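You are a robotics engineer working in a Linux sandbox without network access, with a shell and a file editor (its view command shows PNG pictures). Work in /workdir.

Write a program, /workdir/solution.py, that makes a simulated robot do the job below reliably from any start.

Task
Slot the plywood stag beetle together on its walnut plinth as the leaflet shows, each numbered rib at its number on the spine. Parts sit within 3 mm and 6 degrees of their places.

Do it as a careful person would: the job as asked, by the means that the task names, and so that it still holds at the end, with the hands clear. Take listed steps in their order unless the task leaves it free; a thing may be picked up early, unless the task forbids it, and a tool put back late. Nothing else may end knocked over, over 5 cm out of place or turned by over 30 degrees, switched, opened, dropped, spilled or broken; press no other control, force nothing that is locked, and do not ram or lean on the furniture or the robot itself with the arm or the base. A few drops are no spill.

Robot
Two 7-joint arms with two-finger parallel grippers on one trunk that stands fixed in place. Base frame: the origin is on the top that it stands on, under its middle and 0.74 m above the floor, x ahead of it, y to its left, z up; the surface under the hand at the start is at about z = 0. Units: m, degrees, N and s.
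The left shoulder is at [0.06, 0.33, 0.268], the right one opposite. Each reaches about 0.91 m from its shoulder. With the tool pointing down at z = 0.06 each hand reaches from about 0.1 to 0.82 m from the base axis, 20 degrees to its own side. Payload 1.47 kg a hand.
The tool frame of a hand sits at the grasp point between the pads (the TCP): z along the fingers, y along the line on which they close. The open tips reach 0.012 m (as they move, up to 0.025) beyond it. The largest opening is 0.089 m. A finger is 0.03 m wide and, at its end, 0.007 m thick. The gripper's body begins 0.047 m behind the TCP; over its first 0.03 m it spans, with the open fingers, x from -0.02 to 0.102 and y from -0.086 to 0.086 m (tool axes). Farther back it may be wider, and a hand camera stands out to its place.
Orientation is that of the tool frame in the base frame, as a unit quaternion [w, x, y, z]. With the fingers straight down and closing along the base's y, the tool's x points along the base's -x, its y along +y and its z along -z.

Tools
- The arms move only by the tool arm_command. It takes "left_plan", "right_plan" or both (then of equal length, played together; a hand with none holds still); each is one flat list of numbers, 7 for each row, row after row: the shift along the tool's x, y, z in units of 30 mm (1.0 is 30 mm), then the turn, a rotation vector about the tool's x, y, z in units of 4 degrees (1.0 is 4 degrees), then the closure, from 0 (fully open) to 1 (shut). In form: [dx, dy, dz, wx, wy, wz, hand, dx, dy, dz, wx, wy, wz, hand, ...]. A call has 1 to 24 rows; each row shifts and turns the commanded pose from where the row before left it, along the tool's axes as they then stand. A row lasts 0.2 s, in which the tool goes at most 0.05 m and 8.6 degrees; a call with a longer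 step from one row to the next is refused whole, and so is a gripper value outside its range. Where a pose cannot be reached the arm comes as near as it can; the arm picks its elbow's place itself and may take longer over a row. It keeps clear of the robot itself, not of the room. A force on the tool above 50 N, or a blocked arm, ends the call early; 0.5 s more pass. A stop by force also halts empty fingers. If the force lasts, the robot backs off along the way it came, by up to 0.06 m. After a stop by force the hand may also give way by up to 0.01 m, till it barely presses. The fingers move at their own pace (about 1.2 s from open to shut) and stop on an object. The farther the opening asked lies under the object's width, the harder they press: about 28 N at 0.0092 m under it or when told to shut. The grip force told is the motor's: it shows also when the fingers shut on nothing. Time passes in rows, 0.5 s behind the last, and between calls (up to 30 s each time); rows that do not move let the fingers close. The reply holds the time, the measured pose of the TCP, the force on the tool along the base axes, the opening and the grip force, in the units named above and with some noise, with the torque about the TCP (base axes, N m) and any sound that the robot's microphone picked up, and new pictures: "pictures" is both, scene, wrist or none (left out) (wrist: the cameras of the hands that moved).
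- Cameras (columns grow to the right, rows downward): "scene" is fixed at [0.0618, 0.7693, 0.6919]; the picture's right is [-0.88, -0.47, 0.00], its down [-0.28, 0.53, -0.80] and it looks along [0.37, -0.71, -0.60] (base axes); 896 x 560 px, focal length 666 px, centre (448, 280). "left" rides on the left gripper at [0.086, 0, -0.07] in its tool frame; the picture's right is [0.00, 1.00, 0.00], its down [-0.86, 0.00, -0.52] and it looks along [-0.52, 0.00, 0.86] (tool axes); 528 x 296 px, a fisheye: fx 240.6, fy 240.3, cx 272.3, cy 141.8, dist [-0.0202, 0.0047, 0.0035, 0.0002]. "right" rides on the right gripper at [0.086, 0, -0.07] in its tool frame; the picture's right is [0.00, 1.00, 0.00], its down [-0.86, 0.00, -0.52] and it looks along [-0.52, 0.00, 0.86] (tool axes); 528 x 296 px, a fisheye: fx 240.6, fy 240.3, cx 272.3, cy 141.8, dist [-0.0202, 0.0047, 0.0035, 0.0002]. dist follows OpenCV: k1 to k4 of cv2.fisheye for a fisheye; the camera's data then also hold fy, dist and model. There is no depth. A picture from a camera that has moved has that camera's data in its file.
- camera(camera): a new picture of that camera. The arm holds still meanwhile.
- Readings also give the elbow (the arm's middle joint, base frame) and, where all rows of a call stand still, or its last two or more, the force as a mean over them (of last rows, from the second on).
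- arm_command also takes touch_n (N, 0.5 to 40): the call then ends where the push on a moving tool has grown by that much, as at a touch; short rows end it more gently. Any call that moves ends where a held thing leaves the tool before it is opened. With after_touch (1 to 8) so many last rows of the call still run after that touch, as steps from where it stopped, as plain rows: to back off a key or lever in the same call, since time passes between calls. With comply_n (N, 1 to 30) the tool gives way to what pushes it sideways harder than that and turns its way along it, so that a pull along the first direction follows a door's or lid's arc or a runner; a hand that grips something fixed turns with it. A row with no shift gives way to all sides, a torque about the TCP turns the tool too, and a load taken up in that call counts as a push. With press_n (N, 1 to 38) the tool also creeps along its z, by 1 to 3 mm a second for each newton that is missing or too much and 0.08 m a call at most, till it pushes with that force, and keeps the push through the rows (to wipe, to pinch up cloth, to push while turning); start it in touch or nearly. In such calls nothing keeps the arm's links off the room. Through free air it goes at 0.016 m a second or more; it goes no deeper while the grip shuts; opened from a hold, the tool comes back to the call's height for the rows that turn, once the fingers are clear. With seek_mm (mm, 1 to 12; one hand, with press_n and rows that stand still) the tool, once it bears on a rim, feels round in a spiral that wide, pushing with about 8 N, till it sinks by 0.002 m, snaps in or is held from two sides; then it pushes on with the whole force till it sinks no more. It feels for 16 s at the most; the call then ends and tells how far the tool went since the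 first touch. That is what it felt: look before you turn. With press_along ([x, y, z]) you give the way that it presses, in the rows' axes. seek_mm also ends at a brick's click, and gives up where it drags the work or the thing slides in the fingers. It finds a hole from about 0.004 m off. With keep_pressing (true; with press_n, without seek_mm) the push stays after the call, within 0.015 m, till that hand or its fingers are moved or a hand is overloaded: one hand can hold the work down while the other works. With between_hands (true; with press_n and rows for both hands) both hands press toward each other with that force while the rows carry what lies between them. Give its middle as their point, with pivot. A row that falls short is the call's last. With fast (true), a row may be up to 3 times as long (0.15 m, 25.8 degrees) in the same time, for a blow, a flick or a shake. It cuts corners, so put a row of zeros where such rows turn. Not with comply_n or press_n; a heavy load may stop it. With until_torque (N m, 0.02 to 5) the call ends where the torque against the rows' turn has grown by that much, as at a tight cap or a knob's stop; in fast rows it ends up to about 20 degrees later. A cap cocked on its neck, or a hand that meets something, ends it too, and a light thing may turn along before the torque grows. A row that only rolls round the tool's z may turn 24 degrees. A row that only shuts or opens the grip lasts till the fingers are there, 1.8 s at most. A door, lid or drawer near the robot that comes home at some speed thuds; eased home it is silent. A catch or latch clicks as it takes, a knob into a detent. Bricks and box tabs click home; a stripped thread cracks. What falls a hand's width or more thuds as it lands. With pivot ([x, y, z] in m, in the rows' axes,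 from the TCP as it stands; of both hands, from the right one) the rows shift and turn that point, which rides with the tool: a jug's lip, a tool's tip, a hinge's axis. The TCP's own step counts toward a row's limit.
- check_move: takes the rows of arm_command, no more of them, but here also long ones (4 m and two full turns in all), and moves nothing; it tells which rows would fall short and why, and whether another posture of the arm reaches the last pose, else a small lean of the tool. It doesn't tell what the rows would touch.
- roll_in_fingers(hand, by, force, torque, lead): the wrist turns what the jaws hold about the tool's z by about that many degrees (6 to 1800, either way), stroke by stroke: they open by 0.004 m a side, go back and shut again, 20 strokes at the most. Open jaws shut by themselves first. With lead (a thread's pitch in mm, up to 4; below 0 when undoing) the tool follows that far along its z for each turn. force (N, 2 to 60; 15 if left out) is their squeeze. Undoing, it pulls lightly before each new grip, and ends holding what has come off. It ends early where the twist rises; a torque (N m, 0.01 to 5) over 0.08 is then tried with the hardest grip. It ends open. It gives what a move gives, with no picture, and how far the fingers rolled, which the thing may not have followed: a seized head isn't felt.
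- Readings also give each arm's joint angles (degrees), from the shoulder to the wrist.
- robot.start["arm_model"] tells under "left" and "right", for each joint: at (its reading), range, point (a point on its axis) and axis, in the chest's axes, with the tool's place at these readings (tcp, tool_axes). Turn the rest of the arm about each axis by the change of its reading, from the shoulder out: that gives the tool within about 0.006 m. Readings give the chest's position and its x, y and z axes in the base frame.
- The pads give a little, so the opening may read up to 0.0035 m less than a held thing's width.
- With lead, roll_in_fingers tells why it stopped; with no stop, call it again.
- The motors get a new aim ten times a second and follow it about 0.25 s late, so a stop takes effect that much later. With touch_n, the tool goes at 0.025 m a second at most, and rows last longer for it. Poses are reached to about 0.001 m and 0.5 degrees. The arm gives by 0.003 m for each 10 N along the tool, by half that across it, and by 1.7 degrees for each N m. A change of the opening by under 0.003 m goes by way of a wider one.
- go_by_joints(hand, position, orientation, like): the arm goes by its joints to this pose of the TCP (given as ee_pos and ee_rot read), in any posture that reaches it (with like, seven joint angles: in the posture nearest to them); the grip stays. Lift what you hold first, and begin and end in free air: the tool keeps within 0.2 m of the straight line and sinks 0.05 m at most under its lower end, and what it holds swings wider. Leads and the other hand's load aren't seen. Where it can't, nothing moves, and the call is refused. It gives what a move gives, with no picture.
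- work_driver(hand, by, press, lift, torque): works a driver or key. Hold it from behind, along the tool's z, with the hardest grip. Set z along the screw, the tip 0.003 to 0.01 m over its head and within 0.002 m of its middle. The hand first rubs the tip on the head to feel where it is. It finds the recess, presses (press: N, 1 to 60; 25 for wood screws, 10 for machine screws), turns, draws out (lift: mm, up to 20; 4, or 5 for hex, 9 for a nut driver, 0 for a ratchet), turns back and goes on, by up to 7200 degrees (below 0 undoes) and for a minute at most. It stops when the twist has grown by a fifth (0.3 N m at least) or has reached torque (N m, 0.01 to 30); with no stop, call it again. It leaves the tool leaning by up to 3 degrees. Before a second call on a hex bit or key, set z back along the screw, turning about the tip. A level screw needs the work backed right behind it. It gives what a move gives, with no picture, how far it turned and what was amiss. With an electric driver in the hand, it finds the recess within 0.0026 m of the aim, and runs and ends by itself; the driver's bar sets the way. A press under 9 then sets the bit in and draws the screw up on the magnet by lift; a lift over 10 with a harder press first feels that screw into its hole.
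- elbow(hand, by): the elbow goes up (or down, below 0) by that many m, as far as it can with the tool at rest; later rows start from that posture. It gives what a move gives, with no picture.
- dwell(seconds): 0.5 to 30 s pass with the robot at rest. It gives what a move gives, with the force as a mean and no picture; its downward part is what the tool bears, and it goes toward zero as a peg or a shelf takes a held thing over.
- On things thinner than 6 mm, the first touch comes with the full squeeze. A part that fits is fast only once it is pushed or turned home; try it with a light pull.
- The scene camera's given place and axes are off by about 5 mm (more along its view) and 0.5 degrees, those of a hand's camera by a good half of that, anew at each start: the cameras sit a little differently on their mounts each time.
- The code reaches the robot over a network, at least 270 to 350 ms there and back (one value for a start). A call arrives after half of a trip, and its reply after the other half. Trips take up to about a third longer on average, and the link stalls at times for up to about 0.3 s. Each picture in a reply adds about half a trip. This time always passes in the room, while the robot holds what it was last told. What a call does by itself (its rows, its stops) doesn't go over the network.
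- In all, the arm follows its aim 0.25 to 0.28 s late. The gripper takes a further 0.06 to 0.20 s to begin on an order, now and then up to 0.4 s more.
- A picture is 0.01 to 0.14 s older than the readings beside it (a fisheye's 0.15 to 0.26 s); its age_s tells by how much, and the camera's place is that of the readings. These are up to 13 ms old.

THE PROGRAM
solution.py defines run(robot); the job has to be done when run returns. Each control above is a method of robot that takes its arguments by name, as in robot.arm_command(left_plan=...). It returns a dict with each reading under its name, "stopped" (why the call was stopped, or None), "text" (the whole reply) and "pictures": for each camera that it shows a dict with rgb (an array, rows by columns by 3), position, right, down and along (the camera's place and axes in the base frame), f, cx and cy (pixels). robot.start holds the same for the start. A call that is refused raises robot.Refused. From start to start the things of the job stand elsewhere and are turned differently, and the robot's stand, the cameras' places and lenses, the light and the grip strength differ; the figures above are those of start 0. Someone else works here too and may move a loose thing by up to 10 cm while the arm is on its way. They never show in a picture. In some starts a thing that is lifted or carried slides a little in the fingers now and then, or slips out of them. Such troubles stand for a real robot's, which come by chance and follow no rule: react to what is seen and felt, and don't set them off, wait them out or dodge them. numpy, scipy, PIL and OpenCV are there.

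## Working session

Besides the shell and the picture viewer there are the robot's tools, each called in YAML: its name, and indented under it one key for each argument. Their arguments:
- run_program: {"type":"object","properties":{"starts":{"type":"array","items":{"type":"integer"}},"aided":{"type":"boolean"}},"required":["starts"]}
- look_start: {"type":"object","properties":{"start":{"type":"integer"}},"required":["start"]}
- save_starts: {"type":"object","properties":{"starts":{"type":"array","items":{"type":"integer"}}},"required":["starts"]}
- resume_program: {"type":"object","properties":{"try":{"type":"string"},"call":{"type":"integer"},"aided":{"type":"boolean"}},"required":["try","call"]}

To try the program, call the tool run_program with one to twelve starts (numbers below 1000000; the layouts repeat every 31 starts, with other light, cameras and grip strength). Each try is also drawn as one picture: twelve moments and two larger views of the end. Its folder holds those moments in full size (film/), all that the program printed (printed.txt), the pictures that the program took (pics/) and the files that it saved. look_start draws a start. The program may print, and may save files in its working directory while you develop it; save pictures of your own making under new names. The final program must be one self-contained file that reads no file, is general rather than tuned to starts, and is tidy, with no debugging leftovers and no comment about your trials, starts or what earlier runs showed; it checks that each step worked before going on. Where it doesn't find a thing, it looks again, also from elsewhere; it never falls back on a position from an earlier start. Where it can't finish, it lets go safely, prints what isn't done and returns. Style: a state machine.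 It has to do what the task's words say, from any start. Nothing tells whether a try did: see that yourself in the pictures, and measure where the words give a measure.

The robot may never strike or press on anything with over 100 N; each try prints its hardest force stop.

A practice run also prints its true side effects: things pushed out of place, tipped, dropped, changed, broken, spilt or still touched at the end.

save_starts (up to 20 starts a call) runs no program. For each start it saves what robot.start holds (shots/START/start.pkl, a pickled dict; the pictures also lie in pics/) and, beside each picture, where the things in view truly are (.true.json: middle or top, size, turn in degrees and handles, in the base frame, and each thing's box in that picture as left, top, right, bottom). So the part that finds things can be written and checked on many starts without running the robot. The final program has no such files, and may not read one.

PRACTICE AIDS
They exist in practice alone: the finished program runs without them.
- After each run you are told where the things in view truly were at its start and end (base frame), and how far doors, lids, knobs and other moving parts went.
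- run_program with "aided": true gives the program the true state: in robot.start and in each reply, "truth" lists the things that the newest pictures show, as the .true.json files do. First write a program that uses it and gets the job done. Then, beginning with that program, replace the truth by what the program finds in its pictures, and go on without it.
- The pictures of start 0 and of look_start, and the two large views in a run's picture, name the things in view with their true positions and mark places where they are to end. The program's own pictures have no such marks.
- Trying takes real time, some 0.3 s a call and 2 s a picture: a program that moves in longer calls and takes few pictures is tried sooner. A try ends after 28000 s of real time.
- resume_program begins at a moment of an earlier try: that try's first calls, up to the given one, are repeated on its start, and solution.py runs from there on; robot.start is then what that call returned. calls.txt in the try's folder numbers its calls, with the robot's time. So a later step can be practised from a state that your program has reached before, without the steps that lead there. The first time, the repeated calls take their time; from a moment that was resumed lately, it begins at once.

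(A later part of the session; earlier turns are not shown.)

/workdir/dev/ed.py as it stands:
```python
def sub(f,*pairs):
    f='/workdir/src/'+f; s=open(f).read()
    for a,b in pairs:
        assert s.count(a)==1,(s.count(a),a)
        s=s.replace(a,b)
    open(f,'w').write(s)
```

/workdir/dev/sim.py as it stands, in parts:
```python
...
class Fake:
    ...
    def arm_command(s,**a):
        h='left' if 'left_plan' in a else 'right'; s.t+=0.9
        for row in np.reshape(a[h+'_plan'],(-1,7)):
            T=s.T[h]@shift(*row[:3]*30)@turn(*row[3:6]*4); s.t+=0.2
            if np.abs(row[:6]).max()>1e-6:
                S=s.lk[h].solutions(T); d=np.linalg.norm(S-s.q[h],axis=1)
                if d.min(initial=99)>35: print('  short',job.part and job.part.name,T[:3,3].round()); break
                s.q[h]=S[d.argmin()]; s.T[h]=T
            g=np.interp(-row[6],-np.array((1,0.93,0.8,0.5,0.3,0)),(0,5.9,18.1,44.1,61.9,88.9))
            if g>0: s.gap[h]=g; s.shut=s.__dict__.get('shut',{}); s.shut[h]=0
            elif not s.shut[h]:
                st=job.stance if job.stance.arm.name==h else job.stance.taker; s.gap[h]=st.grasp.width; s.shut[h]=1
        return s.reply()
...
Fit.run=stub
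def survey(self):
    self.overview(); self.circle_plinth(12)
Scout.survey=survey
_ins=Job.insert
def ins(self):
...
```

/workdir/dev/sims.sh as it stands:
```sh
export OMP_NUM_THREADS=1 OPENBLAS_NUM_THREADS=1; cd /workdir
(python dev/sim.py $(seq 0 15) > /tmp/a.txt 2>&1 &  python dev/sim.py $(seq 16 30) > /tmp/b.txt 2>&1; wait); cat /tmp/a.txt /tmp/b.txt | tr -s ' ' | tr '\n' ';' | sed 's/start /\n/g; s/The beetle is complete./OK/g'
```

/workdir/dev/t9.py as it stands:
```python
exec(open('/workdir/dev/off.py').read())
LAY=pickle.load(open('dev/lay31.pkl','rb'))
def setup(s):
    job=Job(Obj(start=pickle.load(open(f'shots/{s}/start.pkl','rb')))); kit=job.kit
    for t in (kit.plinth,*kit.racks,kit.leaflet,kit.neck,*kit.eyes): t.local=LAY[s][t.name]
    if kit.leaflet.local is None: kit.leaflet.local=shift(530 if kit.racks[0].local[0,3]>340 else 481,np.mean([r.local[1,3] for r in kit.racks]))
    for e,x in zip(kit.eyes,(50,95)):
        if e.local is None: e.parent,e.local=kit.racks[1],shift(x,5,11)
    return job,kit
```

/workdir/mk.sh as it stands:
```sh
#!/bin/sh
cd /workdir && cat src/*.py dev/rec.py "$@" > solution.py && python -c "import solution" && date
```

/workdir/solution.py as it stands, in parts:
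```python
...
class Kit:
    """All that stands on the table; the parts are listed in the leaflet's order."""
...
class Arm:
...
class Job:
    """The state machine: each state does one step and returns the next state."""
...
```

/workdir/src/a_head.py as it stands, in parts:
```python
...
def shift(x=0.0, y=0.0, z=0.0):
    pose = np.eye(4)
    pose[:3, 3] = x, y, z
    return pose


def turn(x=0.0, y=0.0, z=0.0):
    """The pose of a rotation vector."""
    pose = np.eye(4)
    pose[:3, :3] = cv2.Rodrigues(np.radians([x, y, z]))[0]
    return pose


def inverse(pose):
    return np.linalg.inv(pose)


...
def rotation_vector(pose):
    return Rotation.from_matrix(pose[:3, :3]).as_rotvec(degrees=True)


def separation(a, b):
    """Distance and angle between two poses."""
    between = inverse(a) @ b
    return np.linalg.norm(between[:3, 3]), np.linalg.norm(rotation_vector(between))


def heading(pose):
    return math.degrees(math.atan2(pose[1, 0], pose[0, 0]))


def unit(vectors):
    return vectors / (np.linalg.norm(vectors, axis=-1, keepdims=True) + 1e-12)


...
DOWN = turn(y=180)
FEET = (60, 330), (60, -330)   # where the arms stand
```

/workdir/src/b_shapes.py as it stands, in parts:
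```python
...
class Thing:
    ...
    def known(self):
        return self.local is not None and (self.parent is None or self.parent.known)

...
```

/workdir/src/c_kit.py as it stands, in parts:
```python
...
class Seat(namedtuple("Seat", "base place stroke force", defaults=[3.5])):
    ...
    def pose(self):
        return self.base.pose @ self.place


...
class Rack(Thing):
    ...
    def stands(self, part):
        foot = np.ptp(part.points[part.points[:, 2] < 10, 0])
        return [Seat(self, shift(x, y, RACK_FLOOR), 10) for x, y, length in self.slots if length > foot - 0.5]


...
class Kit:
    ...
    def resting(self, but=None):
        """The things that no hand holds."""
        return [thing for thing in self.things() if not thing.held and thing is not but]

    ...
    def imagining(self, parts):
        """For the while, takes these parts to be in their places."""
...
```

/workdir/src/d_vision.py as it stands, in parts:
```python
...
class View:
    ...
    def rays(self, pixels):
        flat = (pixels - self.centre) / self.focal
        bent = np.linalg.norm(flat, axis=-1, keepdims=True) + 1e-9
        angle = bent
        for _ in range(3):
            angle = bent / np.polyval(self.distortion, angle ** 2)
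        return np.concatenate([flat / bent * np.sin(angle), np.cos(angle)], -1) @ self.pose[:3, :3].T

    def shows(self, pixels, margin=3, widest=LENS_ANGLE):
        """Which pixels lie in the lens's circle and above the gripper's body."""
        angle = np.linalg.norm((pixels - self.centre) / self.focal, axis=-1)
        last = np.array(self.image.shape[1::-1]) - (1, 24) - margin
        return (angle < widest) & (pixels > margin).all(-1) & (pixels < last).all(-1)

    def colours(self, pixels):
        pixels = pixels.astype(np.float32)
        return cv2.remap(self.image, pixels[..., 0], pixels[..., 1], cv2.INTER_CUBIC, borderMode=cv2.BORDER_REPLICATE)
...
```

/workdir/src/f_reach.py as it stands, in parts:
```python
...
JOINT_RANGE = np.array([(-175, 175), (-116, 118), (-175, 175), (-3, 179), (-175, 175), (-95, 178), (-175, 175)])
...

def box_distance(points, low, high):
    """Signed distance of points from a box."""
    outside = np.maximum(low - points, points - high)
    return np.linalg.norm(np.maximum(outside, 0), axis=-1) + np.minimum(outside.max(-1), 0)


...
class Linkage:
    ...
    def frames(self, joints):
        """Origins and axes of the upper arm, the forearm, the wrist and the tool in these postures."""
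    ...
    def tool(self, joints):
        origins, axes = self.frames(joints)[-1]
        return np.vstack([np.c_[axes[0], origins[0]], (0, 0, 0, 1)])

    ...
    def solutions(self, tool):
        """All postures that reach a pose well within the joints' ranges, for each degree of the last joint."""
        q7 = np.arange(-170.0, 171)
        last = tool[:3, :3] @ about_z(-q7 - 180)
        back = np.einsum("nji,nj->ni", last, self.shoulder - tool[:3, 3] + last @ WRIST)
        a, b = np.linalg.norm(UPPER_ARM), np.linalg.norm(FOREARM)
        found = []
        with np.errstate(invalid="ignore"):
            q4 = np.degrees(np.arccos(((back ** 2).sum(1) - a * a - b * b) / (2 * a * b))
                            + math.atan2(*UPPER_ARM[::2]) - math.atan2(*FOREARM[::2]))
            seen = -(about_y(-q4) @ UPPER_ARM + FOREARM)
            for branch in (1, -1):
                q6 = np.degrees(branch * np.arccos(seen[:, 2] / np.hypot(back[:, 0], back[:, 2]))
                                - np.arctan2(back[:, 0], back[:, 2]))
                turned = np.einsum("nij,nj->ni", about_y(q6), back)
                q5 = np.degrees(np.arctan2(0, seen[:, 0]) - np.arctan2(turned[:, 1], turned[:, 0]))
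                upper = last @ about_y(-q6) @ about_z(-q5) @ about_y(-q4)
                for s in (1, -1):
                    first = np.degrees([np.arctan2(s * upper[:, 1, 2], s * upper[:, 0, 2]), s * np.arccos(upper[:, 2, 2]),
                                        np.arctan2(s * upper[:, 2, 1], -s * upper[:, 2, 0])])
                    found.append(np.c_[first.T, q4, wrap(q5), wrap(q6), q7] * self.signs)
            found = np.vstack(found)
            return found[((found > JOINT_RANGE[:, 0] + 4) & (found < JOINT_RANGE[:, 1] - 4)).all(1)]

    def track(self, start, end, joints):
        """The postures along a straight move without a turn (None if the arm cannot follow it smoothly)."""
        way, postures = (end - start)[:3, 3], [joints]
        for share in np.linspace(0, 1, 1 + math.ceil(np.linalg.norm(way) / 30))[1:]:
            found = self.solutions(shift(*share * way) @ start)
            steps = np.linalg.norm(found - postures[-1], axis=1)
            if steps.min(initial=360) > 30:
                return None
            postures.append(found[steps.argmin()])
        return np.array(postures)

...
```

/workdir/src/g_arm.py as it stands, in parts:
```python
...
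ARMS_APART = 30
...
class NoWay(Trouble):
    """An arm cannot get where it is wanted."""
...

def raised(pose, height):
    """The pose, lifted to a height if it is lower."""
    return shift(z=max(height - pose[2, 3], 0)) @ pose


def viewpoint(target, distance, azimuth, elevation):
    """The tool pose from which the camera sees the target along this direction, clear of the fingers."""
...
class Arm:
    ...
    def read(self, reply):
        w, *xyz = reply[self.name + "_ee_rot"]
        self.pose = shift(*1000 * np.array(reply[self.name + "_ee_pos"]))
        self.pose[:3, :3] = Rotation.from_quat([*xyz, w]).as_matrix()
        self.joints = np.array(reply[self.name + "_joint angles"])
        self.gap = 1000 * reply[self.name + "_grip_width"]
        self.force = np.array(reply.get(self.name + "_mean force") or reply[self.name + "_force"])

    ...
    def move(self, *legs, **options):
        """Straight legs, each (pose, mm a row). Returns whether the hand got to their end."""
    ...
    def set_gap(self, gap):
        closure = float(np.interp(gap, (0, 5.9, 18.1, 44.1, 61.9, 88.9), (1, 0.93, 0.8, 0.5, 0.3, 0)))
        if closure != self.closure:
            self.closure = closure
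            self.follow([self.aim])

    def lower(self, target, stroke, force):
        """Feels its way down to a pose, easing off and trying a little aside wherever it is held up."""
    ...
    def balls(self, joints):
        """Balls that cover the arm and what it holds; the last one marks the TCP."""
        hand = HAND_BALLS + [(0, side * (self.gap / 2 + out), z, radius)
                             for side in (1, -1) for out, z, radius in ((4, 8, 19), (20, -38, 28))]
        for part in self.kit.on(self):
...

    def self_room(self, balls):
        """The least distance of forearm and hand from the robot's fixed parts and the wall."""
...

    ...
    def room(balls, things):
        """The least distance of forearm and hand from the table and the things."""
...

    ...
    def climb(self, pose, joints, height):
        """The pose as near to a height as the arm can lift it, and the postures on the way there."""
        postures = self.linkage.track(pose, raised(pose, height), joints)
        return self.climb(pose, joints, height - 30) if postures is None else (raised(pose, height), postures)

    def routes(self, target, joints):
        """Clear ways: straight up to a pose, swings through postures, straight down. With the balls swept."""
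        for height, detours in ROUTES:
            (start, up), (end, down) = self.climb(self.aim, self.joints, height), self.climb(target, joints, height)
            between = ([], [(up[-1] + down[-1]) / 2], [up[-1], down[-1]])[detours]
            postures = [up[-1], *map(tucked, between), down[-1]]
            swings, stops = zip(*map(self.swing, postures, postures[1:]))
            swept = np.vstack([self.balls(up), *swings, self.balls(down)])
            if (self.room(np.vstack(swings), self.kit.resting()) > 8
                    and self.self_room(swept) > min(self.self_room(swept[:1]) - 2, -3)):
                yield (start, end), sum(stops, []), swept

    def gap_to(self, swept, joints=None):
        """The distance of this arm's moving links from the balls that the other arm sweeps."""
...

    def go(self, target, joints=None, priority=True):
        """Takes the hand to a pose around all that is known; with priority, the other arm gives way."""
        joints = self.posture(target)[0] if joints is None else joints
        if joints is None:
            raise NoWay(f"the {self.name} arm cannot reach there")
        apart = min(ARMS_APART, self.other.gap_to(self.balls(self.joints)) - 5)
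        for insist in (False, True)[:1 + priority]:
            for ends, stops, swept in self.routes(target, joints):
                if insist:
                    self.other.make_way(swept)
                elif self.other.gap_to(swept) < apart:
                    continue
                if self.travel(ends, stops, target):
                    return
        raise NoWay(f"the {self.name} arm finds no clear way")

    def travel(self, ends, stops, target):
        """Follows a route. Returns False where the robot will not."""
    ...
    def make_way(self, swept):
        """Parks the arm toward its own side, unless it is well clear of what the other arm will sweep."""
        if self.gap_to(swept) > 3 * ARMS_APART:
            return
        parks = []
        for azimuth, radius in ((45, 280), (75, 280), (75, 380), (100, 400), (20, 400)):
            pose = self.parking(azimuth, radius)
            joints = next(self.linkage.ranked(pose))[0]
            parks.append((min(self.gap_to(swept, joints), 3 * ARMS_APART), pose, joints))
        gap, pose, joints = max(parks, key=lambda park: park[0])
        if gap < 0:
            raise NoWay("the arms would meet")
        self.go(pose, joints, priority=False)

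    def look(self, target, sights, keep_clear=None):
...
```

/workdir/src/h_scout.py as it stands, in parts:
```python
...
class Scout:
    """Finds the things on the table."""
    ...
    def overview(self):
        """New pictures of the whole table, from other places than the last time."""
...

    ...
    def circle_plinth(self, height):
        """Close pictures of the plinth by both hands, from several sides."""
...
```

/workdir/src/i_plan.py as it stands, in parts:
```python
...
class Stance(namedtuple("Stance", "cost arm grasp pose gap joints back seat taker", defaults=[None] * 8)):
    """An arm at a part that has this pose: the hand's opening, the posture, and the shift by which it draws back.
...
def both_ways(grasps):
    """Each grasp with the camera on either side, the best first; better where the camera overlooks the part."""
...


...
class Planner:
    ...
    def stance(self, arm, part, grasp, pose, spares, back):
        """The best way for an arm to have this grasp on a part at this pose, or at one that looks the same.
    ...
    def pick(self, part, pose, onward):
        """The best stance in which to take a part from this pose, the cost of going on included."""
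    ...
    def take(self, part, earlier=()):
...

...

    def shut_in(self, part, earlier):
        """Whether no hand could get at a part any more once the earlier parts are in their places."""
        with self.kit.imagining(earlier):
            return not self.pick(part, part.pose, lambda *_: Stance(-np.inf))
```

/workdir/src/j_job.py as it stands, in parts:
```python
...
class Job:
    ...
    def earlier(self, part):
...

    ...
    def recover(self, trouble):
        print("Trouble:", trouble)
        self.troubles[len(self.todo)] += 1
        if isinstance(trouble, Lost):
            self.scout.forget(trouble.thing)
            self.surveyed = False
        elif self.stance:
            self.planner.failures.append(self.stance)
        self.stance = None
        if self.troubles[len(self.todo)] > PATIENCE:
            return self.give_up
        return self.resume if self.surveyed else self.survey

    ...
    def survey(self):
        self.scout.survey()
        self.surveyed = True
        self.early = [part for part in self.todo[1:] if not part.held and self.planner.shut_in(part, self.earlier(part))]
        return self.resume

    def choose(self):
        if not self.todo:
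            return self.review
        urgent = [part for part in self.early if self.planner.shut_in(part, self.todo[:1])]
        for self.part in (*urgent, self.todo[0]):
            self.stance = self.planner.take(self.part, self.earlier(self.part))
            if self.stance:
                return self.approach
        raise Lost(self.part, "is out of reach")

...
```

```bash
cd /workdir && cat > /tmp/e.py <<'EOF'
exec(open('/workdir/dev/ed.py').read())
sub('f_reach.py',
('''            found = np.vstack(found)
            return found[((found > JOINT_RANGE[:, 0] + 4) & (found < JOINT_RANGE[:, 1] - 4)).all(1)]
''','''            return within_range(np.vstack(found))

    def nearby(self, tool, joints):
        """The posture, if there is one, to which the least changes of the joints lead on the way to a pose."""
        for _ in range(4):
            origins, axes = self.frames(joints + 0.001 * np.eye(8, 7, -1))[-1]
            errors = np.c_[tool[:3, 3] - origins, 200 * (tool[:3, :3] - axes).reshape(8, 9)]
            joints = joints + 0.001 * np.linalg.lstsq((errors[0] - errors[1:]).T, errors[0], rcond=1e-3)[0]
        return within_range(joints[None][[np.abs(errors[0]).max() < 1]])
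'''),
('''            found = self.solutions(shift(*share * way) @ start)
''','''            pose = shift(*share * way) @ start
            found = self.nearby(pose, postures[-1])
            found = found if len(found) else self.solutions(pose)
'''),
('''def box_distance(''','''def within_range(postures):
    return postures[((postures > JOINT_RANGE[:, 0] + 4) & (postures < JOINT_RANGE[:, 1] - 4)).all(1)]


def box_distance('''))
s=open('/workdir/dev/sim.py').read()
s=s.replace("S=s.lk[h].solutions(T);","S=np.vstack([s.lk[h].solutions(T),s.lk[h].nearby(T,s.q[h])]);")
s=s.replace('''def survey(self):
    self.overview(); self.circle_plinth(12)
''','''def survey(self):
    self.overview(); self.circle_plinth(12)
Scout.forget=lambda *a:None
''')
open('/workdir/dev/sim.py','w').write(s)
EOF
python /tmp/e.py; sed -i 's#cat /tmp/a.txt /tmp/b.txt |#cat /tmp/a.txt /tmp/b.txt | uniq | cut -c1-110 |#; s#OK/g.$#OK/g'"'"' | cut -c1-420#' dev/sims.sh; cat dev/sims.sh; time sh dev/sims.sh
```

```text
export OMP_NUM_THREADS=1 OPENBLAS_NUM_THREADS=1; cd /workdir
(python dev/sim.py $(seq 0 15) > /tmp/a.txt 2>&1 &  python dev/sim.py $(seq 16 30) > /tmp/b.txt 2>&1; wait); cat /tmp/a.txt /tmp/b.txt | uniq | cut -c1-110 | tr -s ' ' | tr '\n' ';' | sed 's/start /\n/g; s/The beetle is complete./OK/g' | cut -c1-420

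0; stand title plate right rack of the ribs [63. 58.];Trouble: the right eye is out of reach;Not done: right eye, title plate, feeler; sim 1303 s, 221 swings, cpu 134;
1;OK; sim 888 s, 101 swings, cpu 9;
2; no watcher left wing rail;Trouble: the left arm finds no clear way;Not done: title plate, feeler; sim 834 s, 93 swings, cpu 29;
3;Trouble: the right arm finds no clear way;Not done: right eye, title plate, feeler; sim 778 s, 85 swings, cpu 24;
4;OK; sim 942 s, 111 swings, cpu 9;
5; no watcher right eye;OK; sim 952 s, 116 swings, cpu 10;
6;Trouble: the right arm finds no clear way; no watcher head; stand head right rack of the spine [-58. -72.];Trouble: the left arm finds no clear way;Not done: head, left eye, right eye, title plate, feeler; sim 745 s, 84 swings, cpu 10;
7;Trouble: the right arm finds no clear way;Not done: right wing rail, head, left eye, right eye, title plate, feeler; sim 618 s, 81 swings, cpu 11;
8; no watcher neck;Trouble: the right arm finds no clear way;Not done: right eye, title plate, feeler; sim 768 s, 87 swings, cpu 25;
9;OK; sim 902 s, 106 swings, cpu 10;
10;Trouble: the right arm finds no clear way;Trouble: the left arm finds no clear way;Not done: title plate, feeler; sim 844 s, 101 swings, cpu 32;
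11;OK; sim 1026 s, 136 swings, cpu 10;
12;Trouble: the right arm finds no clear way; stand spine left rack of the spine [ 2. 100.];OK; sim 991 s, 117 swings, cpu 12;
13;OK; sim 905 s, 101 swings, cpu 12;
14;Trouble: the right arm finds no clear way;Not done: neck, left wing rail, right wing rail, head, left eye, right eye, title plate, feeler; sim 564 s, 68 swings, cpu 12;
15; stand title plate left rack of the spine [ -3. 100.];OK; sim 926 s, 108 swings, cpu 13;
16;Trouble: the right arm finds no clear way; stand left wing rail left rack of the spine [-62. 55.];Trouble: the left arm finds no clear way; stand head left rack of the spine [-58. -72.];OK; sim 1005 s, 122 swings, cpu 17;
17; no watcher spine;Trouble: the left arm finds no clear way;Not done: neck, left wing rail, right wing rail, head, left eye, right eye, title plate, feeler; sim 555 s, 64 swings, cpu 21;
18;OK; sim 976 s, 119 swings, cpu 11;
19;Trouble: the right arm finds no clear way; stand spine left rack of the spine [ 2. 100.]; no watcher spine;OK; sim 913 s, 102 swings, cpu 11;
20;Trouble: the neck is out of reach;Not done: neck, left wing rail, right wing rail, head, left eye, right eye, title plate, feeler; sim 1059 s, 206 swings, cpu 73;
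21;OK; sim 900 s, 110 swings, cpu 8;
22;Trouble: the left arm finds no clear way;OK; sim 979 s, 116 swings, cpu 11;
23;Trouble: the left arm finds no clear way;OK; sim 913 s, 101 swings, cpu 11;
24;Trouble: the right arm finds no clear way; stand spine right rack of the spine [ 2. 100.];OK; sim 972 s, 130 swings, cpu 12;
25; hard neck left 12 [ 19. -17. 26. 156. -168. -40. 130.];Trouble: the right arm finds no clear way; stand head right rack of the spine [-58. -72.];Trouble: the right arm finds no clear way; no watcher head;Trouble: the right arm finds no clear way;Not done: right eye, title plate, feeler; sim 863 s, 99 swings, cpu 31;
26;Trouble: the right arm finds no clear way; hard title plate left 15 [ 93. -8. -33. 161. 171. -26. 63.];OK; sim 934 s, 121 swings, cpu 10;
27; no watcher head;OK; sim 902 s, 107 swings, cpu 11;
28;OK; sim 899 s, 104 swings, cpu 8;
29;OK; sim 1006 s, 131 swings, cpu 11;
30;OK; sim 948 s, 115 swings, cpu 9;
real	6m3.135s
user	10m13.363s
sys	0m1.597s
```

```bash
cd /workdir && cat > dev/pre_way.py <<'EOF'
import traceback
_go=Arm.__dict__.get('_go') or Arm.go; Arm._go=_go
LASTGO=[]
def go(self,target,joints=None,priority=True):
    try: return _go(self,target,joints,priority)
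    except NoWay:
        LASTGO.append((self,target,joints,priority)); raise
Arm.go=go
def rec(self,t):
    fr=[f.name for f in traceback.extract_tb(t.__traceback__)]
    print(t,fr,self.part and self.part.name,[(a.joints.round(),a.aim[:3,3].round()) for a in self.arms])
    if isinstance(t,NoWay):
        a,target,joints,pr=LASTGO[-2 if 'make_way' in fr else -1]
        print(' to',a.name,target[:3,3].round(),joints.round())
        for height,detours in ROUTES[:7:2]:
            (start, up), (end, down) = a.climb(a.aim, a.joints, height), a.climb(target, joints, height)
            between = ([], [(up[-1] + down[-1]) / 2], [up[-1], down[-1]])[detours]
            postures = [up[-1], *map(tucked, between), down[-1]]
            swings, stops = zip(*map(a.swing, postures, postures[1:]))
            swept = np.vstack([a.balls(up), *swings, a.balls(down)])
            print('  ',height,detours,'z %.0f %.0f'%(start[2,3],end[2,3]),'room',[round(a.room(w,a.kit.resting())) for w in swings],'self',[round(a.self_room(w)) for w in (swept[:1],a.balls(up),*swings,a.balls(down),a.balls(joints))],'other %.0f'%a.other.gap_to(swept))
    return None
Job.recover=rec
EOF
export OMP_NUM_THREADS=1 OPENBLAS_NUM_THREADS=1 PRE="exec(open('dev/pre_way.py').read())"; (python dev/sim.py 2 3 6 7 8 10 12 > /tmp/a.txt 2>&1 & python dev/sim.py 14 16 17 19 22 23 24 25 26 > /tmp/b.txt 2>&1; wait); cat /tmp/a.txt /tmp/b.txt | grep -v ' sim ' | tr -s ' ' | sed 's/array//g; s/\.,/,/g' | cut -c1-260
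```

```text
start 2
 no watcher left wing rail
the left arm finds no clear way ['run', 'carry', 'hover', 'go', 'go'] title plate [(([ 55, 20, -0, 113, 0, 46, -118.]), ([ 362, -103, 97.])), (([-45, -39, 0, 134, 0, 85, 0.]), ([ 258, -528, 330.]))]
 to left [198. 221. 70.] [ -9. -13. 40. 158. -164. -33. -26.]
 0 0 z 97 70 room [-32] self [157, 157, 5, 5, 5] other 252
 190 0 z 190 190 room [30] self [157, 144, -29, -29, 5] other 246
 190 1 z 190 190 room [134, 29] self [157, 144, 144, -29, -29, 5] other 246
 190 2 z 190 190 room [139, 119, 32] self [157, 144, 144, 72, -29, -29, 5] other 237
start 3
the right arm finds no clear way ['run', 'approach', 'hover', 'go', 'go', 'make_way', 'go', 'go'] right eye [(([ 44, 16, 2, 96, 6, 109, 9.]), ([298, 45, 245.])), (([ 79, 5, -2, 120, 0, 55, 24.]), ([165, 136, 175.]))]
 to right [ 258. -528. 330.] [-45. -39. 0. 134. 0. 85. 0.]
 0 0 z 175 330 room [31] self [31, 31, 31, 169, 169] other -103
 190 0 z 190 330 room [45] self [31, 31, 33, 169, 169] other -97
 190 1 z 190 330 room [45, 220] self [31, 31, 33, 133, 169, 169] other -101
 190 2 z 190 330 room [45, 149, 246] self [31, 31, 33, 101, 169, 169, 169] other -59
start 6
the right arm finds no clear way ['run', 'carry', 'hover', 'go', 'go'] head [(([ 23, -25, 0, 143, 46, 68, 72.]), ([316, 60, 264.])), (([ 6, -4, 4, 149, 160, -43, 128.]), ([ 267, -372, 104.]))]
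 to right [104. -53. 145.] [ 71. -33. 1. 162. 20. 52. 80.]
 0 0 z 104 145 room [5] self [71, 71, -10, -10, -10] other 25
 190 0 z 190 190 room [49] self [71, 50, 3, -10, -10] other -45
 190 1 z 190 190 room [83, 49] self [71, 50, 35, 3, -10, -10] other 3
 190 2 z 190 190 room [133, 138, 49] self [71, 50, 50, 46, 3, -10, -10] other -58
start 7
the right arm finds no clear way ['run', 'approach', 'hover', 'go', 'go', 'make_way', 'go', 'go'] right wing rail [(([ 2, -4, -0, 109, 1, 104, 2.]), ([391, 314, 297.])), (([ 74, 51, -2, 48, 2, 82, 162.]), ([264, 325, 194.]))]
 to right [ 258. -528. 330.] [-45. -39. 0. 134. 0. 85. 0.]
 0 0 z 194 330 room [40] self [13, 13, 13, 169, 169] other -42
 190 0 z 194 330 room [40] self [13, 13, 13, 169, 169] other -42
 190 1 z 194 330 room [40, 227] self [13, 13, 13, 169, 169, 169] other -32
 190 2 z 194 330 room [40, 156, 246] self [13, 13, 13, 128, 169, 169, 169] other 18
start 8
 no watcher neck
the right arm finds no clear way ['run', 'approach', 'hover', 'go', 'go', 'make_way', 'go', 'go'] left eye [(([ 55, 14, 0, 99, 8, 108, 11.]), ([238, 12, 245.])), (([ 83, 4, -3, 124, 0, 52, 64.]), ([137, 128, 160.]))]
 to right [ 258. -528. 330.] [-45. -39. 0. 134. 0. 85. 0.]
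 0 0 z 160 330 room [24] self [17, 17, 17, 169, 169] other -102
 190 0 z 190 330 room [51] self [17, 8, 8, 169, 169] other -100
 190 1 z 190 330 room [51, 197] self [17, 8, 8, 139, 169, 169] other -110
 190 2 z 190 330 room [52, 130, 246] self [17, 8, 8, 65, 169, 169, 169] other -103
start 10
the right arm finds no clear way ['run', 'approach', 'hover', 'go', 'go', 'make_way', 'go', 'go'] left eye [(([ 62, 12, -3, 102, 12, 107, 15.]), ([198, 0, 245.])), (([ 89, 0, -4, 128, 0, 51, 68.]), ([ 96, 115, 160.]))]
 to right [ 258. -528. 330.] [-45. -39. 0. 134. 0. 85. 0.]
 0 0 z 160 330 room [25] self [19, 19, 19, 169, 169] other -114
 190 0 z 190 330 room [52] self [19, 10, 10, 169, 169] other -114
 190 1 z 190 330 room [52, 217] self [19, 10, 10, 143, 169, 169] other -128
 190 2 z 190 330 room [52, 127, 246] self [19, 10, 10, 56, 169, 169, 169] other -102
start 12
the right arm finds no clear way ['run', 'carry', 'hover', 'go', 'go', 'make_way', 'go', 'go'] spine [(([ 47, 33, 1, 86, -0, 60, 136.]), ([ 474, -127, 135.])), (([ 60, -8, 4, 145, -76, 11, -91.]), ([250, 115, 187.]))]
 to right [ 258. -528. 330.] [-45. -39. 0. 134. 0. 85. 0.]
 0 0 z 187 330 room [93] self [70, 70, 70, 169, 169] other -73
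 190 0 z 190 330 room [96] self [70, 70, 70, 169, 169] other -74
 190 1 z 190 330 room [96, 201] self [70, 70, 70, 155, 169, 169] other -83
 190 2 z 190 330 room [96, 187, 246] self [70, 70, 70, 128, 169, 169, 169] other -77
start 14
the right arm finds no clear way ['run', 'carry', 'hover', 'go', 'go'] neck [(([-45, -39, -0, 134, -0, 85, -0.]), ([258, 528, 330.])), (([ 83, 14, -3, 128, 11, 23, 155.]), ([148, 190, 93.]))]
 to right [286. 143. 140.] [ 69. 13. 1. 117. -20. 46. -94.]
 0 0 z 93 140 room [-6] self [3, 3, 3, 71, 71] other 112
 190 0 z 190 190 room [31] self [3, -10, -8, 60, 71] other 85
 190 1 z 190 190 room [114, 35] self [3, -10, -8, 29, 60, 71] other 85
 190 2 z 190 190 room [114, 141, 35] self [3, -10, -8, 76, 60, 60, 71] other 85
start 16
the right arm finds no clear way ['run', 'carry', 'hover', 'go', 'go', 'make_way', 'go', 'go'] left wing rail [(([ 49, 21, -0, 108, 0, 52, -41.]), ([418, -82, 124.])), (([ 74, -24, 0, 155, 52, 13, 118.]), ([196, 91, 232.]))]
 to right [ 258. -528. 330.] [-45. -39. 0. 134. 0. 85. 0.]
 0 0 z 232 330 room [89] self [93, 93, 93, 169, 169] other -69
 190 0 z 232 330 room [89] self [93, 93, 93, 169, 169] other -69
 190 1 z 232 330 room [89, 201] self [93, 93, 93, 156, 169, 169] other -96
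 190 2 z 232 330 room [89, 128, 246] self [93, 93, 76, 117, 169, 169, 169] other -91
start 17
 no watcher spine
the left arm finds no clear way ['run', 'carry', 'hover', 'go', 'go'] neck [(([ -49, -13, 2, 162, -167, -44, 25.]), ([168, 374, 93.])), (([ 79, -48, -1, 167, -42, 30, -120.]), ([172, 10, 250.]))]
 to left [241. 131. 140.] [ 75. -17. -18. 148. 164. -35. -152.]
 0 0 z 93 140 room [-7] self [6, 6, 6, 82, 82] other 51
 190 0 z 190 190 room [35] self [6, -13, -11, 82, 82] other 51
 190 1 z 190 190 room [89, 35] self [6, -13, -11, 85, 82, 82] other 51
 190 2 z 190 190 room [147, 121, 35] self [6, -13, -11, 113, 85, 82, 82] other 51
start 19
the right arm finds no clear way ['run', 'carry', 'hover', 'go', 'go', 'make_way', 'go', 'go'] spine [(([ 51, 25, -0, 100, 0, 56, 137.]), ([ 420, -117, 135.])), (([ 86, 8, -1, 137, 76, -16, 123.]), ([235, 164, 162.]))]
 to right [ 258. -528. 330.] [-45. -39. 0. 134. 0. 85. 0.]
 0 0 z 162 330 room [69] self [22, 22, 22, 169, 169] other -93
 190 0 z 162 330 room [69] self [22, 22, 22, 169, 169] other -93
 190 1 z 162 330 room [69, 203] self [22, 22, 22, 162, 169, 169] other -102
 190 2 z 162 330 room [69, 180, 246] self [22, 22, -31, 28, 169, 169, 169] other -110
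start 22
the left arm finds no clear way ['run', 'approach', 'hover', 'go', 'go', 'make_way', 'go', 'go'] rib 2 [(([ 65, -37, 1, 161, 0, 56, 160.]), ([172, 86, 160.])), (([ 46, 38, -1, 66, 28, 109, 42.]), ([331, 121, 242.]))]
 to left [258. 528. 330.] [-45. -39. -0. 134. -0. 85. -0.]
 0 0 z 160 330 room [19] self [66, 66, 66, 169, 169] other -20
 190 0 z 190 330 room [47] self [66, 66, 71, 169, 169] other -15
 190 1 z 190 330 room [47, 167] self [66, 66, 71, 169, 169, 169] other -68
 190 2 z 190 330 room [47, 128, 203] self [66, 66, 71, 159, 169, 169, 169] other -88
start 23
the left arm finds no clear way ['run', 'approach', 'hover', 'go', 'go', 'make_way', 'go', 'go'] rib 3 [(([ 56, 5, 1, 122, -0, 52, 158.]), ([319, -68, 160.])), (([ 33, 27, -0, 72, 11, 109, 23.]), ([440, -23, 283.]))]
 to left [258. 528. 330.] [-45. -39. -0. 134. -0. 85. -0.]
 0 0 z 160 330 room [19] self [171, 171, 169, 169, 169] other -32
 190 0 z 190 330 room [47] self [171, 171, 169, 169, 169] other -29
 190 1 z 190 330 room [47, 190] self [171, 171, 172, 169, 169, 169] other -34
 190 2 z 190 330 room [47, 135, 246] self [171, 171, 172, 174, 169, 169, 169] other 26
start 24
the right arm finds no clear way ['run', 'carry', 'hover', 'go', 'go'] spine [(([ 16, -27, -1, 161, -0, 46, -90.]), ([339, 251, 123.])), (([ 28, -11, 2, 145, 1, 46, 135.]), ([ 381, -144, 135.]))]
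 to right [274. 270. 154.] [71. 37. -1. 78. 1. 66. 86.]
 0 0 z 135 154 room [10] self [133, 133, -12, -12, -12] other -111
 190 0 z 190 190 room [47] self [133, 133, -12, -12, -12] other -111
 190 1 z 190 190 room [83, 47] self [133, 133, 153, -12, -12, -12] other -111
 190 2 z 190 190 room [83, 142, 47] self [133, 133, 153, 88, -13, -12, -12] other -111
start 25
 hard neck left 12 [ 19. -17. 26. 156. -168. -40. 130.]
the right arm finds no clear way ['run', 'carry', 'hover', 'go', 'go'] head [(([ 28, -37, 0, 155, 0, 62, -148.]), ([307, 198, 194.])), (([ 62, -9, 5, 147, -6, 56, 160.]), ([198, -53, 104.]))]
 to right [141. 167. 145.] [ 76. 15. -1. 112. 17. 59. -118.]
 0 0 z 104 145 room [-10] self [77, 77, -13, 6, 6] other -24
 190 0 z 190 190 room [27] self [77, 77, -16, -12, 6] other -43
 190 1 z 190 190 room [104, 49] self [77, 77, 110, -12, -12, 6] other -43
 190 2 z 190 190 room [130, 110, 49] self [77, 77, 110, 69, -12, -12, 6] other -43
start 26
the right arm finds no clear way ['run', 'carry', 'hover', 'go', 'go', 'make_way', 'go', 'go'] right eye [(([ 62, 44, -0, 74, 0, 62, 152.]), ([ 368, -250, 104.])), (([111, -58, -2, 167, -47, 64, -90.]), ([101, -45, 245.]))]
 to right [ 258. -528. 330.] [-45. -39. 0. 134. 0. 85. 0.]
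 0 0 z 245 330 room [136] self [31, 31, 31, 169, 169] other -78
 190 0 z 245 330 room [136] self [31, 31, 31, 169, 169] other -78
 190 1 z 245 330 room [137, 209] self [31, 31, 31, 169, 169, 169] other -85
 190 2 z 245 330 room [143, 128, 246] self [31, 31, -46, -16, 169, 169, 169] other -105
```

```bash
cd /workdir && cat > /tmp/e.py <<'EOF'
exec(open('/workdir/dev/ed.py').read())
sub('g_arm.py',
('''def raised(pose, height):
    """The pose, lifted to a height if it is lower."""
    return shift(z=max(height - pose[2, 3], 0)) @ pose


''',''),
('''        """The pose as near to a height as the arm can lift it, and the postures on the way there."""
        postures = self.linkage.track(pose, raised(pose, height), joints)
        return self.climb(pose, joints, height - 30) if postures is None else (raised(pose, height), postures)
''','''        """A pose lifted toward a height, slanting away from the robot if need be, and the postures on the way."""
        rise, things = max(height - pose[2, 3], 0), self.kit.resting()
        away = unit(min((pose[:2, 3] - post for post in (*FEET, (0, 0))), key=np.linalg.norm))
        for slant in (0, 0.5, 1):
            top = shift(*slant * rise * away, rise) @ pose
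            postures = self.linkage.track(pose, top, joints)
            if postures is not None:
                balls = self.balls(postures)
                if (self.self_room(balls) > min(self.self_room(balls[:1]) - 2, 5)
                        and self.room(balls, things) > min(self.room(balls[:1], things) - 5, 8)):
                    return top, postures
        return self.climb(pose, joints, height - 30)
'''),
('''            swept = np.vstack([self.balls(up), *swings, self.balls(down)])
            if (self.room(np.vstack(swings), self.kit.resting()) > 8
                    and self.self_room(swept) > min(self.self_room(swept[:1]) - 2, -3)):
                yield (start, end), sum(stops, []), swept
''','''            swung = np.vstack(swings)
            if (self.room(swung, self.kit.resting()) > 8
                    and self.self_room(swung) > min(self.self_room(swung[[0, -1]]) - 2, -3)):
                yield (start, end), sum(stops, []), np.vstack([self.balls(up), swung, self.balls(down)])
'''),
('"""Clear ways: straight up to a pose, swings through postures, straight down. With the balls swept."""','"""Clear ways: up to a pose, swings through postures, down from a pose. With the balls swept."""'),
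('''        apart = min(ARMS_APART, self.other.gap_to(self.balls(self.joints)) - 5)
        for insist in (False, True)[:1 + priority]:
            for ends, stops, swept in self.routes(target, joints):
                if insist:
                    self.other.make_way(swept)
                elif self.other.gap_to(swept) < apart:
                    continue
                if self.travel(ends, stops, target):
                    return
        raise NoWay(f"the {self.name} arm finds no clear way")
''','''        for _ in range(3):
            apart, wanted = min(ARMS_APART, self.other.gap_to(self.balls(self.joints)) - 5), []
            for ends, stops, swept in self.routes(target, joints):
                if self.other.gap_to(swept) > apart and self.travel(ends, stops, target):
                    return
                wanted.append(swept)
            if not (priority and wanted):
                break
            if not self.other.make_way(wanted[0]) and not self.make_way(self.other.balls(self.other.joints)):
                break
        raise NoWay(f"the {self.name} arm finds no clear way")
'''),
('''"""Takes the hand to a pose around all that is known; with priority, the other arm gives way."""''','''"""Takes the hand to a pose around all that is known.

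        With priority the other arm gives way; where this one hems it in, this one draws back first.
        """'''),
('''        """Parks the arm toward its own side, unless it is well clear of what the other arm will sweep."""
        if self.gap_to(swept) > 3 * ARMS_APART:
            return
''','''        """Parks the arm toward its own side, clear of what the other arm sweeps. Returns whether it could."""
'''),
('''        gap, pose, joints = max(parks, key=lambda park: park[0])
        if gap < 0:
            raise NoWay("the arms would meet")
        self.go(pose, joints, priority=False)
''','''        try:
            self.go(*max(parks, key=lambda park: park[0])[1:], priority=False)
        except NoWay:
            return False
        return True
'''))
sub('i_plan.py',
('''    def shut_in(self, part, earlier):
        """Whether no hand could get at a part any more once the earlier parts are in their places."""
        with self.kit.imagining(earlier):
            return not self.pick(part, part.pose, lambda *_: Stance(-np.inf))
''','''    def shut_in(self, part, earlier, count):
        """Whether a part could not be moved any more once so many of the earlier parts are in their places."""
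        with self.kit.imagining(earlier[:count]):
            return not self.take(part, earlier[count:])
'''))
sub('j_job.py',
('''        self.early = [part for part in self.todo[1:] if not part.held and self.planner.shut_in(part, self.earlier(part))]
''','''        self.early = [part for count, part in enumerate(self.todo)
                      if count and not part.held and self.planner.shut_in(part, self.earlier(part), count)]
'''),
('self.planner.shut_in(part, self.todo[:1])]','self.planner.shut_in(part, self.earlier(part), 1)]'),
('''            self.planner.failures.append(self.stance)
''','''            self.planner.failures += [self.stance] * (3 if isinstance(trouble, NoWay) else 1)
'''))
EOF
python /tmp/e.py; grep -n raised src/*.py; cat > /tmp/q.py <<'EOF'
exec(open('/workdir/dev/t9.py').read())
for s in range(31):
    job,kit=setup(s)
    f=lambda T:'(%4.0f %4.0f %4.0f)'%(T[0,3],T[1,3],heading(T))
    print(s,'pl',f(kit.plinth.pose),'L',f(kit.racks[0].pose),'R',f(kit.racks[1].pose),'neck',f(kit.neck.pose),'eyes',*[e.pose[:3,3].round() if e.parent is None else '-' for e in kit.eyes])
EOF
python /tmp/q.py; time sh dev/sims.sh
```

```text
0 pl ( 310  -72  -91) L ( 366  295  -93) R ( 366 -393  -81) neck ( 189   55   28) eyes [ 415. -152.    0.] [ 353. -254.    0.]
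1 pl ( 318  172  -66) L ( 363  485  -90) R ( 363 -156  -90) neck ( 602  431  167) eyes [ 228. -152.    0.] [224. -56.   0.]
2 pl ( 249  167 -133) L ( 375  482  -89) R ( 371 -165  -83) neck ( 170  579   49) eyes - -
3 pl ( 279  205 -157) L ( 371  486  -93) R ( 350 -149  -92) neck ( 389  633  -35) eyes - -
4 pl ( 293  -83  -30) L ( 363  185  -90) R ( 374 -451  -89) neck ( 522  232 -175) eyes [ 385. -608.    0.] [ 318. -231.    0.]
5 pl ( 374  -88  172) L ( 365  199  -96) R ( 329 -463  -83) neck ( 211 -110  -55) eyes [ 508. -501.    0.] [ 392. -643.    0.]
6 pl ( 204  -91  159) L ( 365  204  -86) R ( 326 -438 -102) neck ( 157   89 -139) eyes - -
7 pl ( 244  264  -90) L ( 324  599  -90) R ( 268 -110  -91) neck ( 149  497   47) eyes [132. 104.   0.] [ 455. -209.    0.]
8 pl ( 246  159 -164) L ( 363  485  -90) R ( 373 -144  -94) neck ( 532  439  -11) eyes [220. -92.   0.] -
9 pl ( 270  -86  156) L ( 363  185  -90) R ( 321 -458  -86) neck ( 185  119 -136) eyes - -
10 pl ( 204  148 -163) L ( 378  525  -89) R ( 363 -156  -90) neck ( 186  418  -60) eyes [ 217. -150.    0.] -
11 pl ( 258  239   12) L ( 313  593  -90) R ( 282 -109  -91) neck (  68  505 -163) eyes [400.  88.   0.] [207.  73.   0.]
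12 pl ( 298  214   17) L ( 373  555  -95) R ( 374 -129  -92) neck ( 304  369   16) eyes - -
13 pl ( 339 -101 -155) L ( 368  239  -90) R ( 363 -454  -90) neck ( 191  199 -160) eyes - -
14 pl ( 317  218  -93) L ( 376  530  -86) R ( 347 -148  -91) neck ( 146  217   95) eyes [184.  31.   0.] [ 407. -321.    0.]
15 pl ( 330  203  -76) L ( 363  535  -90) R ( 363 -106  -90) neck ( 532  510 -105) eyes - -
16 pl ( 197  175   89) L ( 363  485  -90) R ( 363 -156  -90) neck ( 570  432   96) eyes - -
17 pl ( 312  172 -131) L ( 366  490  -89) R ( 332 -158  -95) neck ( 165  347   83) eyes [504. -72.   0.] [196.   9.   0.]
18 pl ( 218  111 -174) L ( 373  475  -91) R ( 363 -156  -90) neck ( 522  692 -127) eyes - -
19 pl ( 271  195   77) L ( 363  535  -90) R ( 319 -116  -94) neck ( 362  372   28) eyes - -
20 pl ( 313  195  -90) L ( 375  484  -92) R ( 365 -165  -84) neck ( 156  266   -8) eyes - -
21 pl ( 307  221   84) L ( 363  535  -90) R ( 375  -96  -88) neck ( 434  706   -6) eyes [224. -32.   0.] [283.  71.   0.]
22 pl ( 275  116    5) L ( 363  435  -90) R ( 373 -200  -94) neck ( 537  393  -70) eyes - -
23 pl ( 234  -63 -169) L ( 364  182  -90) R ( 363 -474  -90) neck ( 171   91   56) eyes - -
24 pl ( 277  269  -16) L ( 313  535  -90) R ( 283 -124 -105) neck ( 370  694    3) eyes [195.  68.   0.] [449. 164.   0.]
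25 pl ( 248  174 -176) L ( 316  537  -90) R ( 271 -103  -89) neck ( 228  390   38) eyes - -
26 pl ( 224  182  -96) L ( 375  484  -93) R ( 363 -156  -90) neck ( 214  478  -40) eyes - -
27 pl ( 228  197  101) L ( 326  554  -92) R ( 277 -111  -92) neck ( 241  369 -117) eyes [387.  91.   0.] [412.  19.   0.]
28 pl ( 358  134   85) L ( 362  473  -90) R ( 355 -143  -95) neck ( 594  463 -150) eyes - -
29 pl ( 265  247   13) L ( 362  539  -90) R ( 367  -97  -96) neck ( 582  479 -116) eyes - -
30 pl ( 221  -76  -20) L ( 372  244  -89) R ( 363 -456  -90) neck ( 438   37  119) eyes [ 504. -325.    0.] [ 228. -480.    0.]

0; stand title plate right rack of the ribs [63. 58.];Trouble: the right eye is out of reach;Not done: right eye, title plate, feeler; sim 1307 s, 223 swings, cpu 219;
1;OK; sim 888 s, 101 swings, cpu 13;
2; no watcher left wing rail; hard title plate left 21 [ -10. -6. 45. 158. -171. -26. -17.]; no watcher feeler;OK; sim 940 s, 109 swings, cpu 14;
3;OK; sim 943 s, 114 swings, cpu 17;
4;OK; sim 942 s, 111 swings, cpu 12;
5; no watcher right eye;OK; sim 952 s, 116 swings, cpu 13;
6;OK; sim 957 s, 111 swings, cpu 12;
7;Trouble: the title plate is out of reach;Not done: title plate, feeler; sim 1247 s, 228 swings, cpu 60;
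8; no watcher neck;OK; sim 938 s, 114 swings, cpu 15;
9;OK; sim 919 s, 112 swings, cpu 12;
10; hard title plate left 16 [ -0. -7. 37. 160. -171. -26. -45.];OK; sim 968 s, 125 swings, cpu 16;
11;OK; sim 1026 s, 136 swings, cpu 13;
12;OK; sim 973 s, 120 swings, cpu 13;
13;OK; sim 926 s, 108 swings, cpu 14;
14;OK; sim 923 s, 114 swings, cpu 11;
15; stand title plate left rack of the spine [ -3. 100.];OK; sim 926 s, 108 swings, cpu 39;
16; no watcher head;OK; sim 957 s, 117 swings, cpu 18;
17; no watcher spine; hard neck left 8 [ 74. -12. -18. 151. 163. -27. -151.]; no watcher feeler;OK; sim 912 s, 107 swings, cpu 15;
18;OK; sim 996 s, 125 swings, cpu 12;
19;OK; sim 903 s, 107 swings, cpu 10;
20;Trouble: the neck is out of reach;Not done: neck, left wing rail, right wing rail, head, left eye, right eye, title plate, feeler; sim 1059 s, 206 swings, cpu 133;
21;OK; sim 900 s, 110 swings, cpu 12;
22;OK; sim 975 s, 117 swings, cpu 14;
23;OK; sim 932 s, 109 swings, cpu 14;
24;OK; sim 948 s, 130 swings, cpu 19;
25; hard neck left 12 [ 19. -17. 26. 156. -168. -40. 130.];OK; sim 1011 s, 125 swings, cpu 23;
26; hard title plate left 15 [ 93. -8. -33. 161. 171. -26. 63.];OK; sim 937 s, 122 swings, cpu 14;
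27; no watcher head;OK; sim 902 s, 106 swings, cpu 15;
28;OK; sim 899 s, 104 swings, cpu 10;
29;OK; sim 1010 s, 131 swings, cpu 15;
30;OK; sim 948 s, 115 swings, cpu 12;
real	8m15.335s
user	13m44.906s
sys	0m2.131s
```

```bash
cd /workdir && cat dev/e10.py; cat > /tmp/q.py <<'EOF'
exec(open('/workdir/dev/t9.py').read())
job,kit=setup(0); P=job.planner; e=kit.eyes[1]; ear=job.earlier(e)
for n in (len(ear)-2,len(ear)-1,len(ear)):
  with kit.imagining(ear[:n]):
    print(n,[ (round(c)if c<999 else c) for c,_ in P.stands(e,ear[n:])], P.take(e,ear[n:]).cost)
    for g in both_ways(e.grasps): print('   ',[round(P.stance(a,e,g,e.pose,(14,10,6),shift(z=60)).cost,1) for a in job.arms],end='')
    print()
EOF
python /tmp/q.py
```

```text
def run(robot):
    kit=Kit(); L,R=Arm(robot,kit,'left'),Arm(robot,kit,'right'); L.other,R.other=R,L
    out=[]
    def probe(arm,tag,T0,way,step=4):
        poses=[T0]+[shift(*np.array(way)*step*k)@T0 for k in range(1,23)]
        poses=[raised(T0,100)]+poses
        plan=[];a=arm.aim
        for p in poses:
            s=inverse(a)@p; plan+=[*s[:3,3]/30,*rotation_vector(s)/4,arm.closure]; a=p
        try: r=robot.check_move(**{arm.name+'_plan':[float(v) for v in plan]})
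        except robot.Refused as e: r={'text':'REF '+str(e)}
        out.append((tag,arm.name,poses,r['text'],arm.joints,arm.other.joints))
    R.go(shift(260,-530,330)@turn(z=180)@DOWN)
    B=shift(60,330)@turn(z=-55)
    for gap in (12,80):
      L.set_gap(gap)
      for yaw in (180,90,-90,30):
        T=B@shift(165,0,100)@turn(z=yaw)@DOWN
        S=L.linkage.solutions(T); S=S[np.abs(S[:,4])>140]; S=S[np.abs(S[:,0])<140]; q=S[np.abs(S[:,2]).argmin()]
        try: L.go(T,q)
        except Trouble as e: print(gap,yaw,q.round(),e); continue
        for z in (40,110):
            probe(L,('post',gap,yaw,z),B@shift(165,0,z)@turn(z=yaw)@DOWN,-B[:3,0])
        if gap==12:
            q0=L.joints
            L.move((shift(z=-40)@T,8),(shift(z=-55)@T,3)); print(yaw,q.round(),q0.round(),L.joints.round(),(L.pose-L.aim)[:3,3]); L.move((T,15))
    pickle.dump(out,open('probe.pkl','wb'))
    # servo test
    L.set_gap(12)
    for x,y,yaw in ((250,-20,180),(200,130,100),(430,60,-130),(380,-100,180)):
      for mode in (0,1):
        T=shift(x,y,90)@turn(z=yaw)@DOWN
        L.go(shift(30,40,100)@T); L.go(shift(z=60)@T); L.move((shift(z=30)@T,25))
        T=shift(0.7,-0.5)@T; bias=np.zeros(3); E=[]
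        for h in (26,23,20,18,16.5,15,10,0):
            L.move((shift(*bias)@shift(z=h)@T,2),touch_n=1.5 if h<15 else 5) if mode else L.move((shift(z=h)@T,2),touch_n=1.0)
            e=(L.pose-shift(z=h)@T)[:3,3]; E.append('%.1f,%.1f,%.1f'%tuple(e))
            if h>15: bias-=0.7*e*(1,1,0)
        print(mode,*E,rotation_vector(L.pose@inverse(T)))
15 [18, 18] inf
    [inf, inf]    [inf, inf]    [inf, inf]    [inf, inf]    [inf, inf]    [inf, inf]    [inf, inf]    [inf, inf]    [inf, inf]    [inf, inf]
16 [18, 18] inf
    [inf, inf]    [inf, inf]    [inf, inf]    [inf, inf]    [inf, inf]    [inf, inf]    [inf, inf]    [inf, inf]    [inf, inf]    [inf, inf]
17 [18, 18] inf
    [inf, inf]    [inf, inf]    [inf, inf]    [inf, inf]    [inf, inf]    [inf, inf]    [inf, inf]    [inf, inf]    [inf, inf]    [inf, inf]
```

```bash
cd /workdir && cat > dev/e20.py <<'EOF'
def run(robot):
    kit=Kit(); L,R=Arm(robot,kit,'left'),Arm(robot,kit,'right'); L.other,R.other=R,L
    def probe(arm,tag,poses):
        plan=[];a=arm.aim
        for p in poses:
            s=inverse(a)@p; plan+=[*s[:3,3]/30,*rotation_vector(s)/4,arm.closure]; a=p
        try: r=robot.check_move(**{arm.name+'_plan':[float(v) for v in plan]})
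        except robot.Refused as e: r={'text':'REF '+str(e)}
        print(tag,r['text'][:260].replace('\n',' '))
    B=shift(60,330)@turn(z=100)
    L.go(B@shift(260,0,200)@turn(z=180)@DOWN)
    for gap,yaw,flip in ((84,180,1),(84,90,1),(20,10,1),(20,180,0)):
        L.set_gap(gap)
        T=B@shift(230,0,100)@turn(z=yaw)@DOWN
        S=L.linkage.solutions(T); S=S[(np.abs(S[:,4])>140) if flip else (np.abs(S[:,4])<40)]; S=S[np.abs(S[:,0])<140]; q=S[np.abs(S[:,2]).argmin()]
        try: L.go(T,q)
        except Trouble as e: print(gap,yaw,q.round(),e); continue
        P=[B@shift(r,0,35)@turn(z=yaw)@DOWN for r in range(200,80,-5)]
        L.move((P[0],15))
        probe(L,(gap,yaw,flip),P)
        for p in P[4::2]:
            ok=L.move((p,4))
            if not ok or separation(p,L.pose)[0]>3 or p is P[-2]:
                print('  ',ok,(inverse(B)@L.pose)[:3,3].round(1),(inverse(B)@p)[0,3],L.joints.round(),L.force,'model %.0f'%L.self_room(L.balls(L.joints))); break
        Image=robot.camera(camera='scene')
        L.move((P[0],10),(T,15))
EOF
./mk.sh dev/e20.py
```

```text
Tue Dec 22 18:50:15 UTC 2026
```

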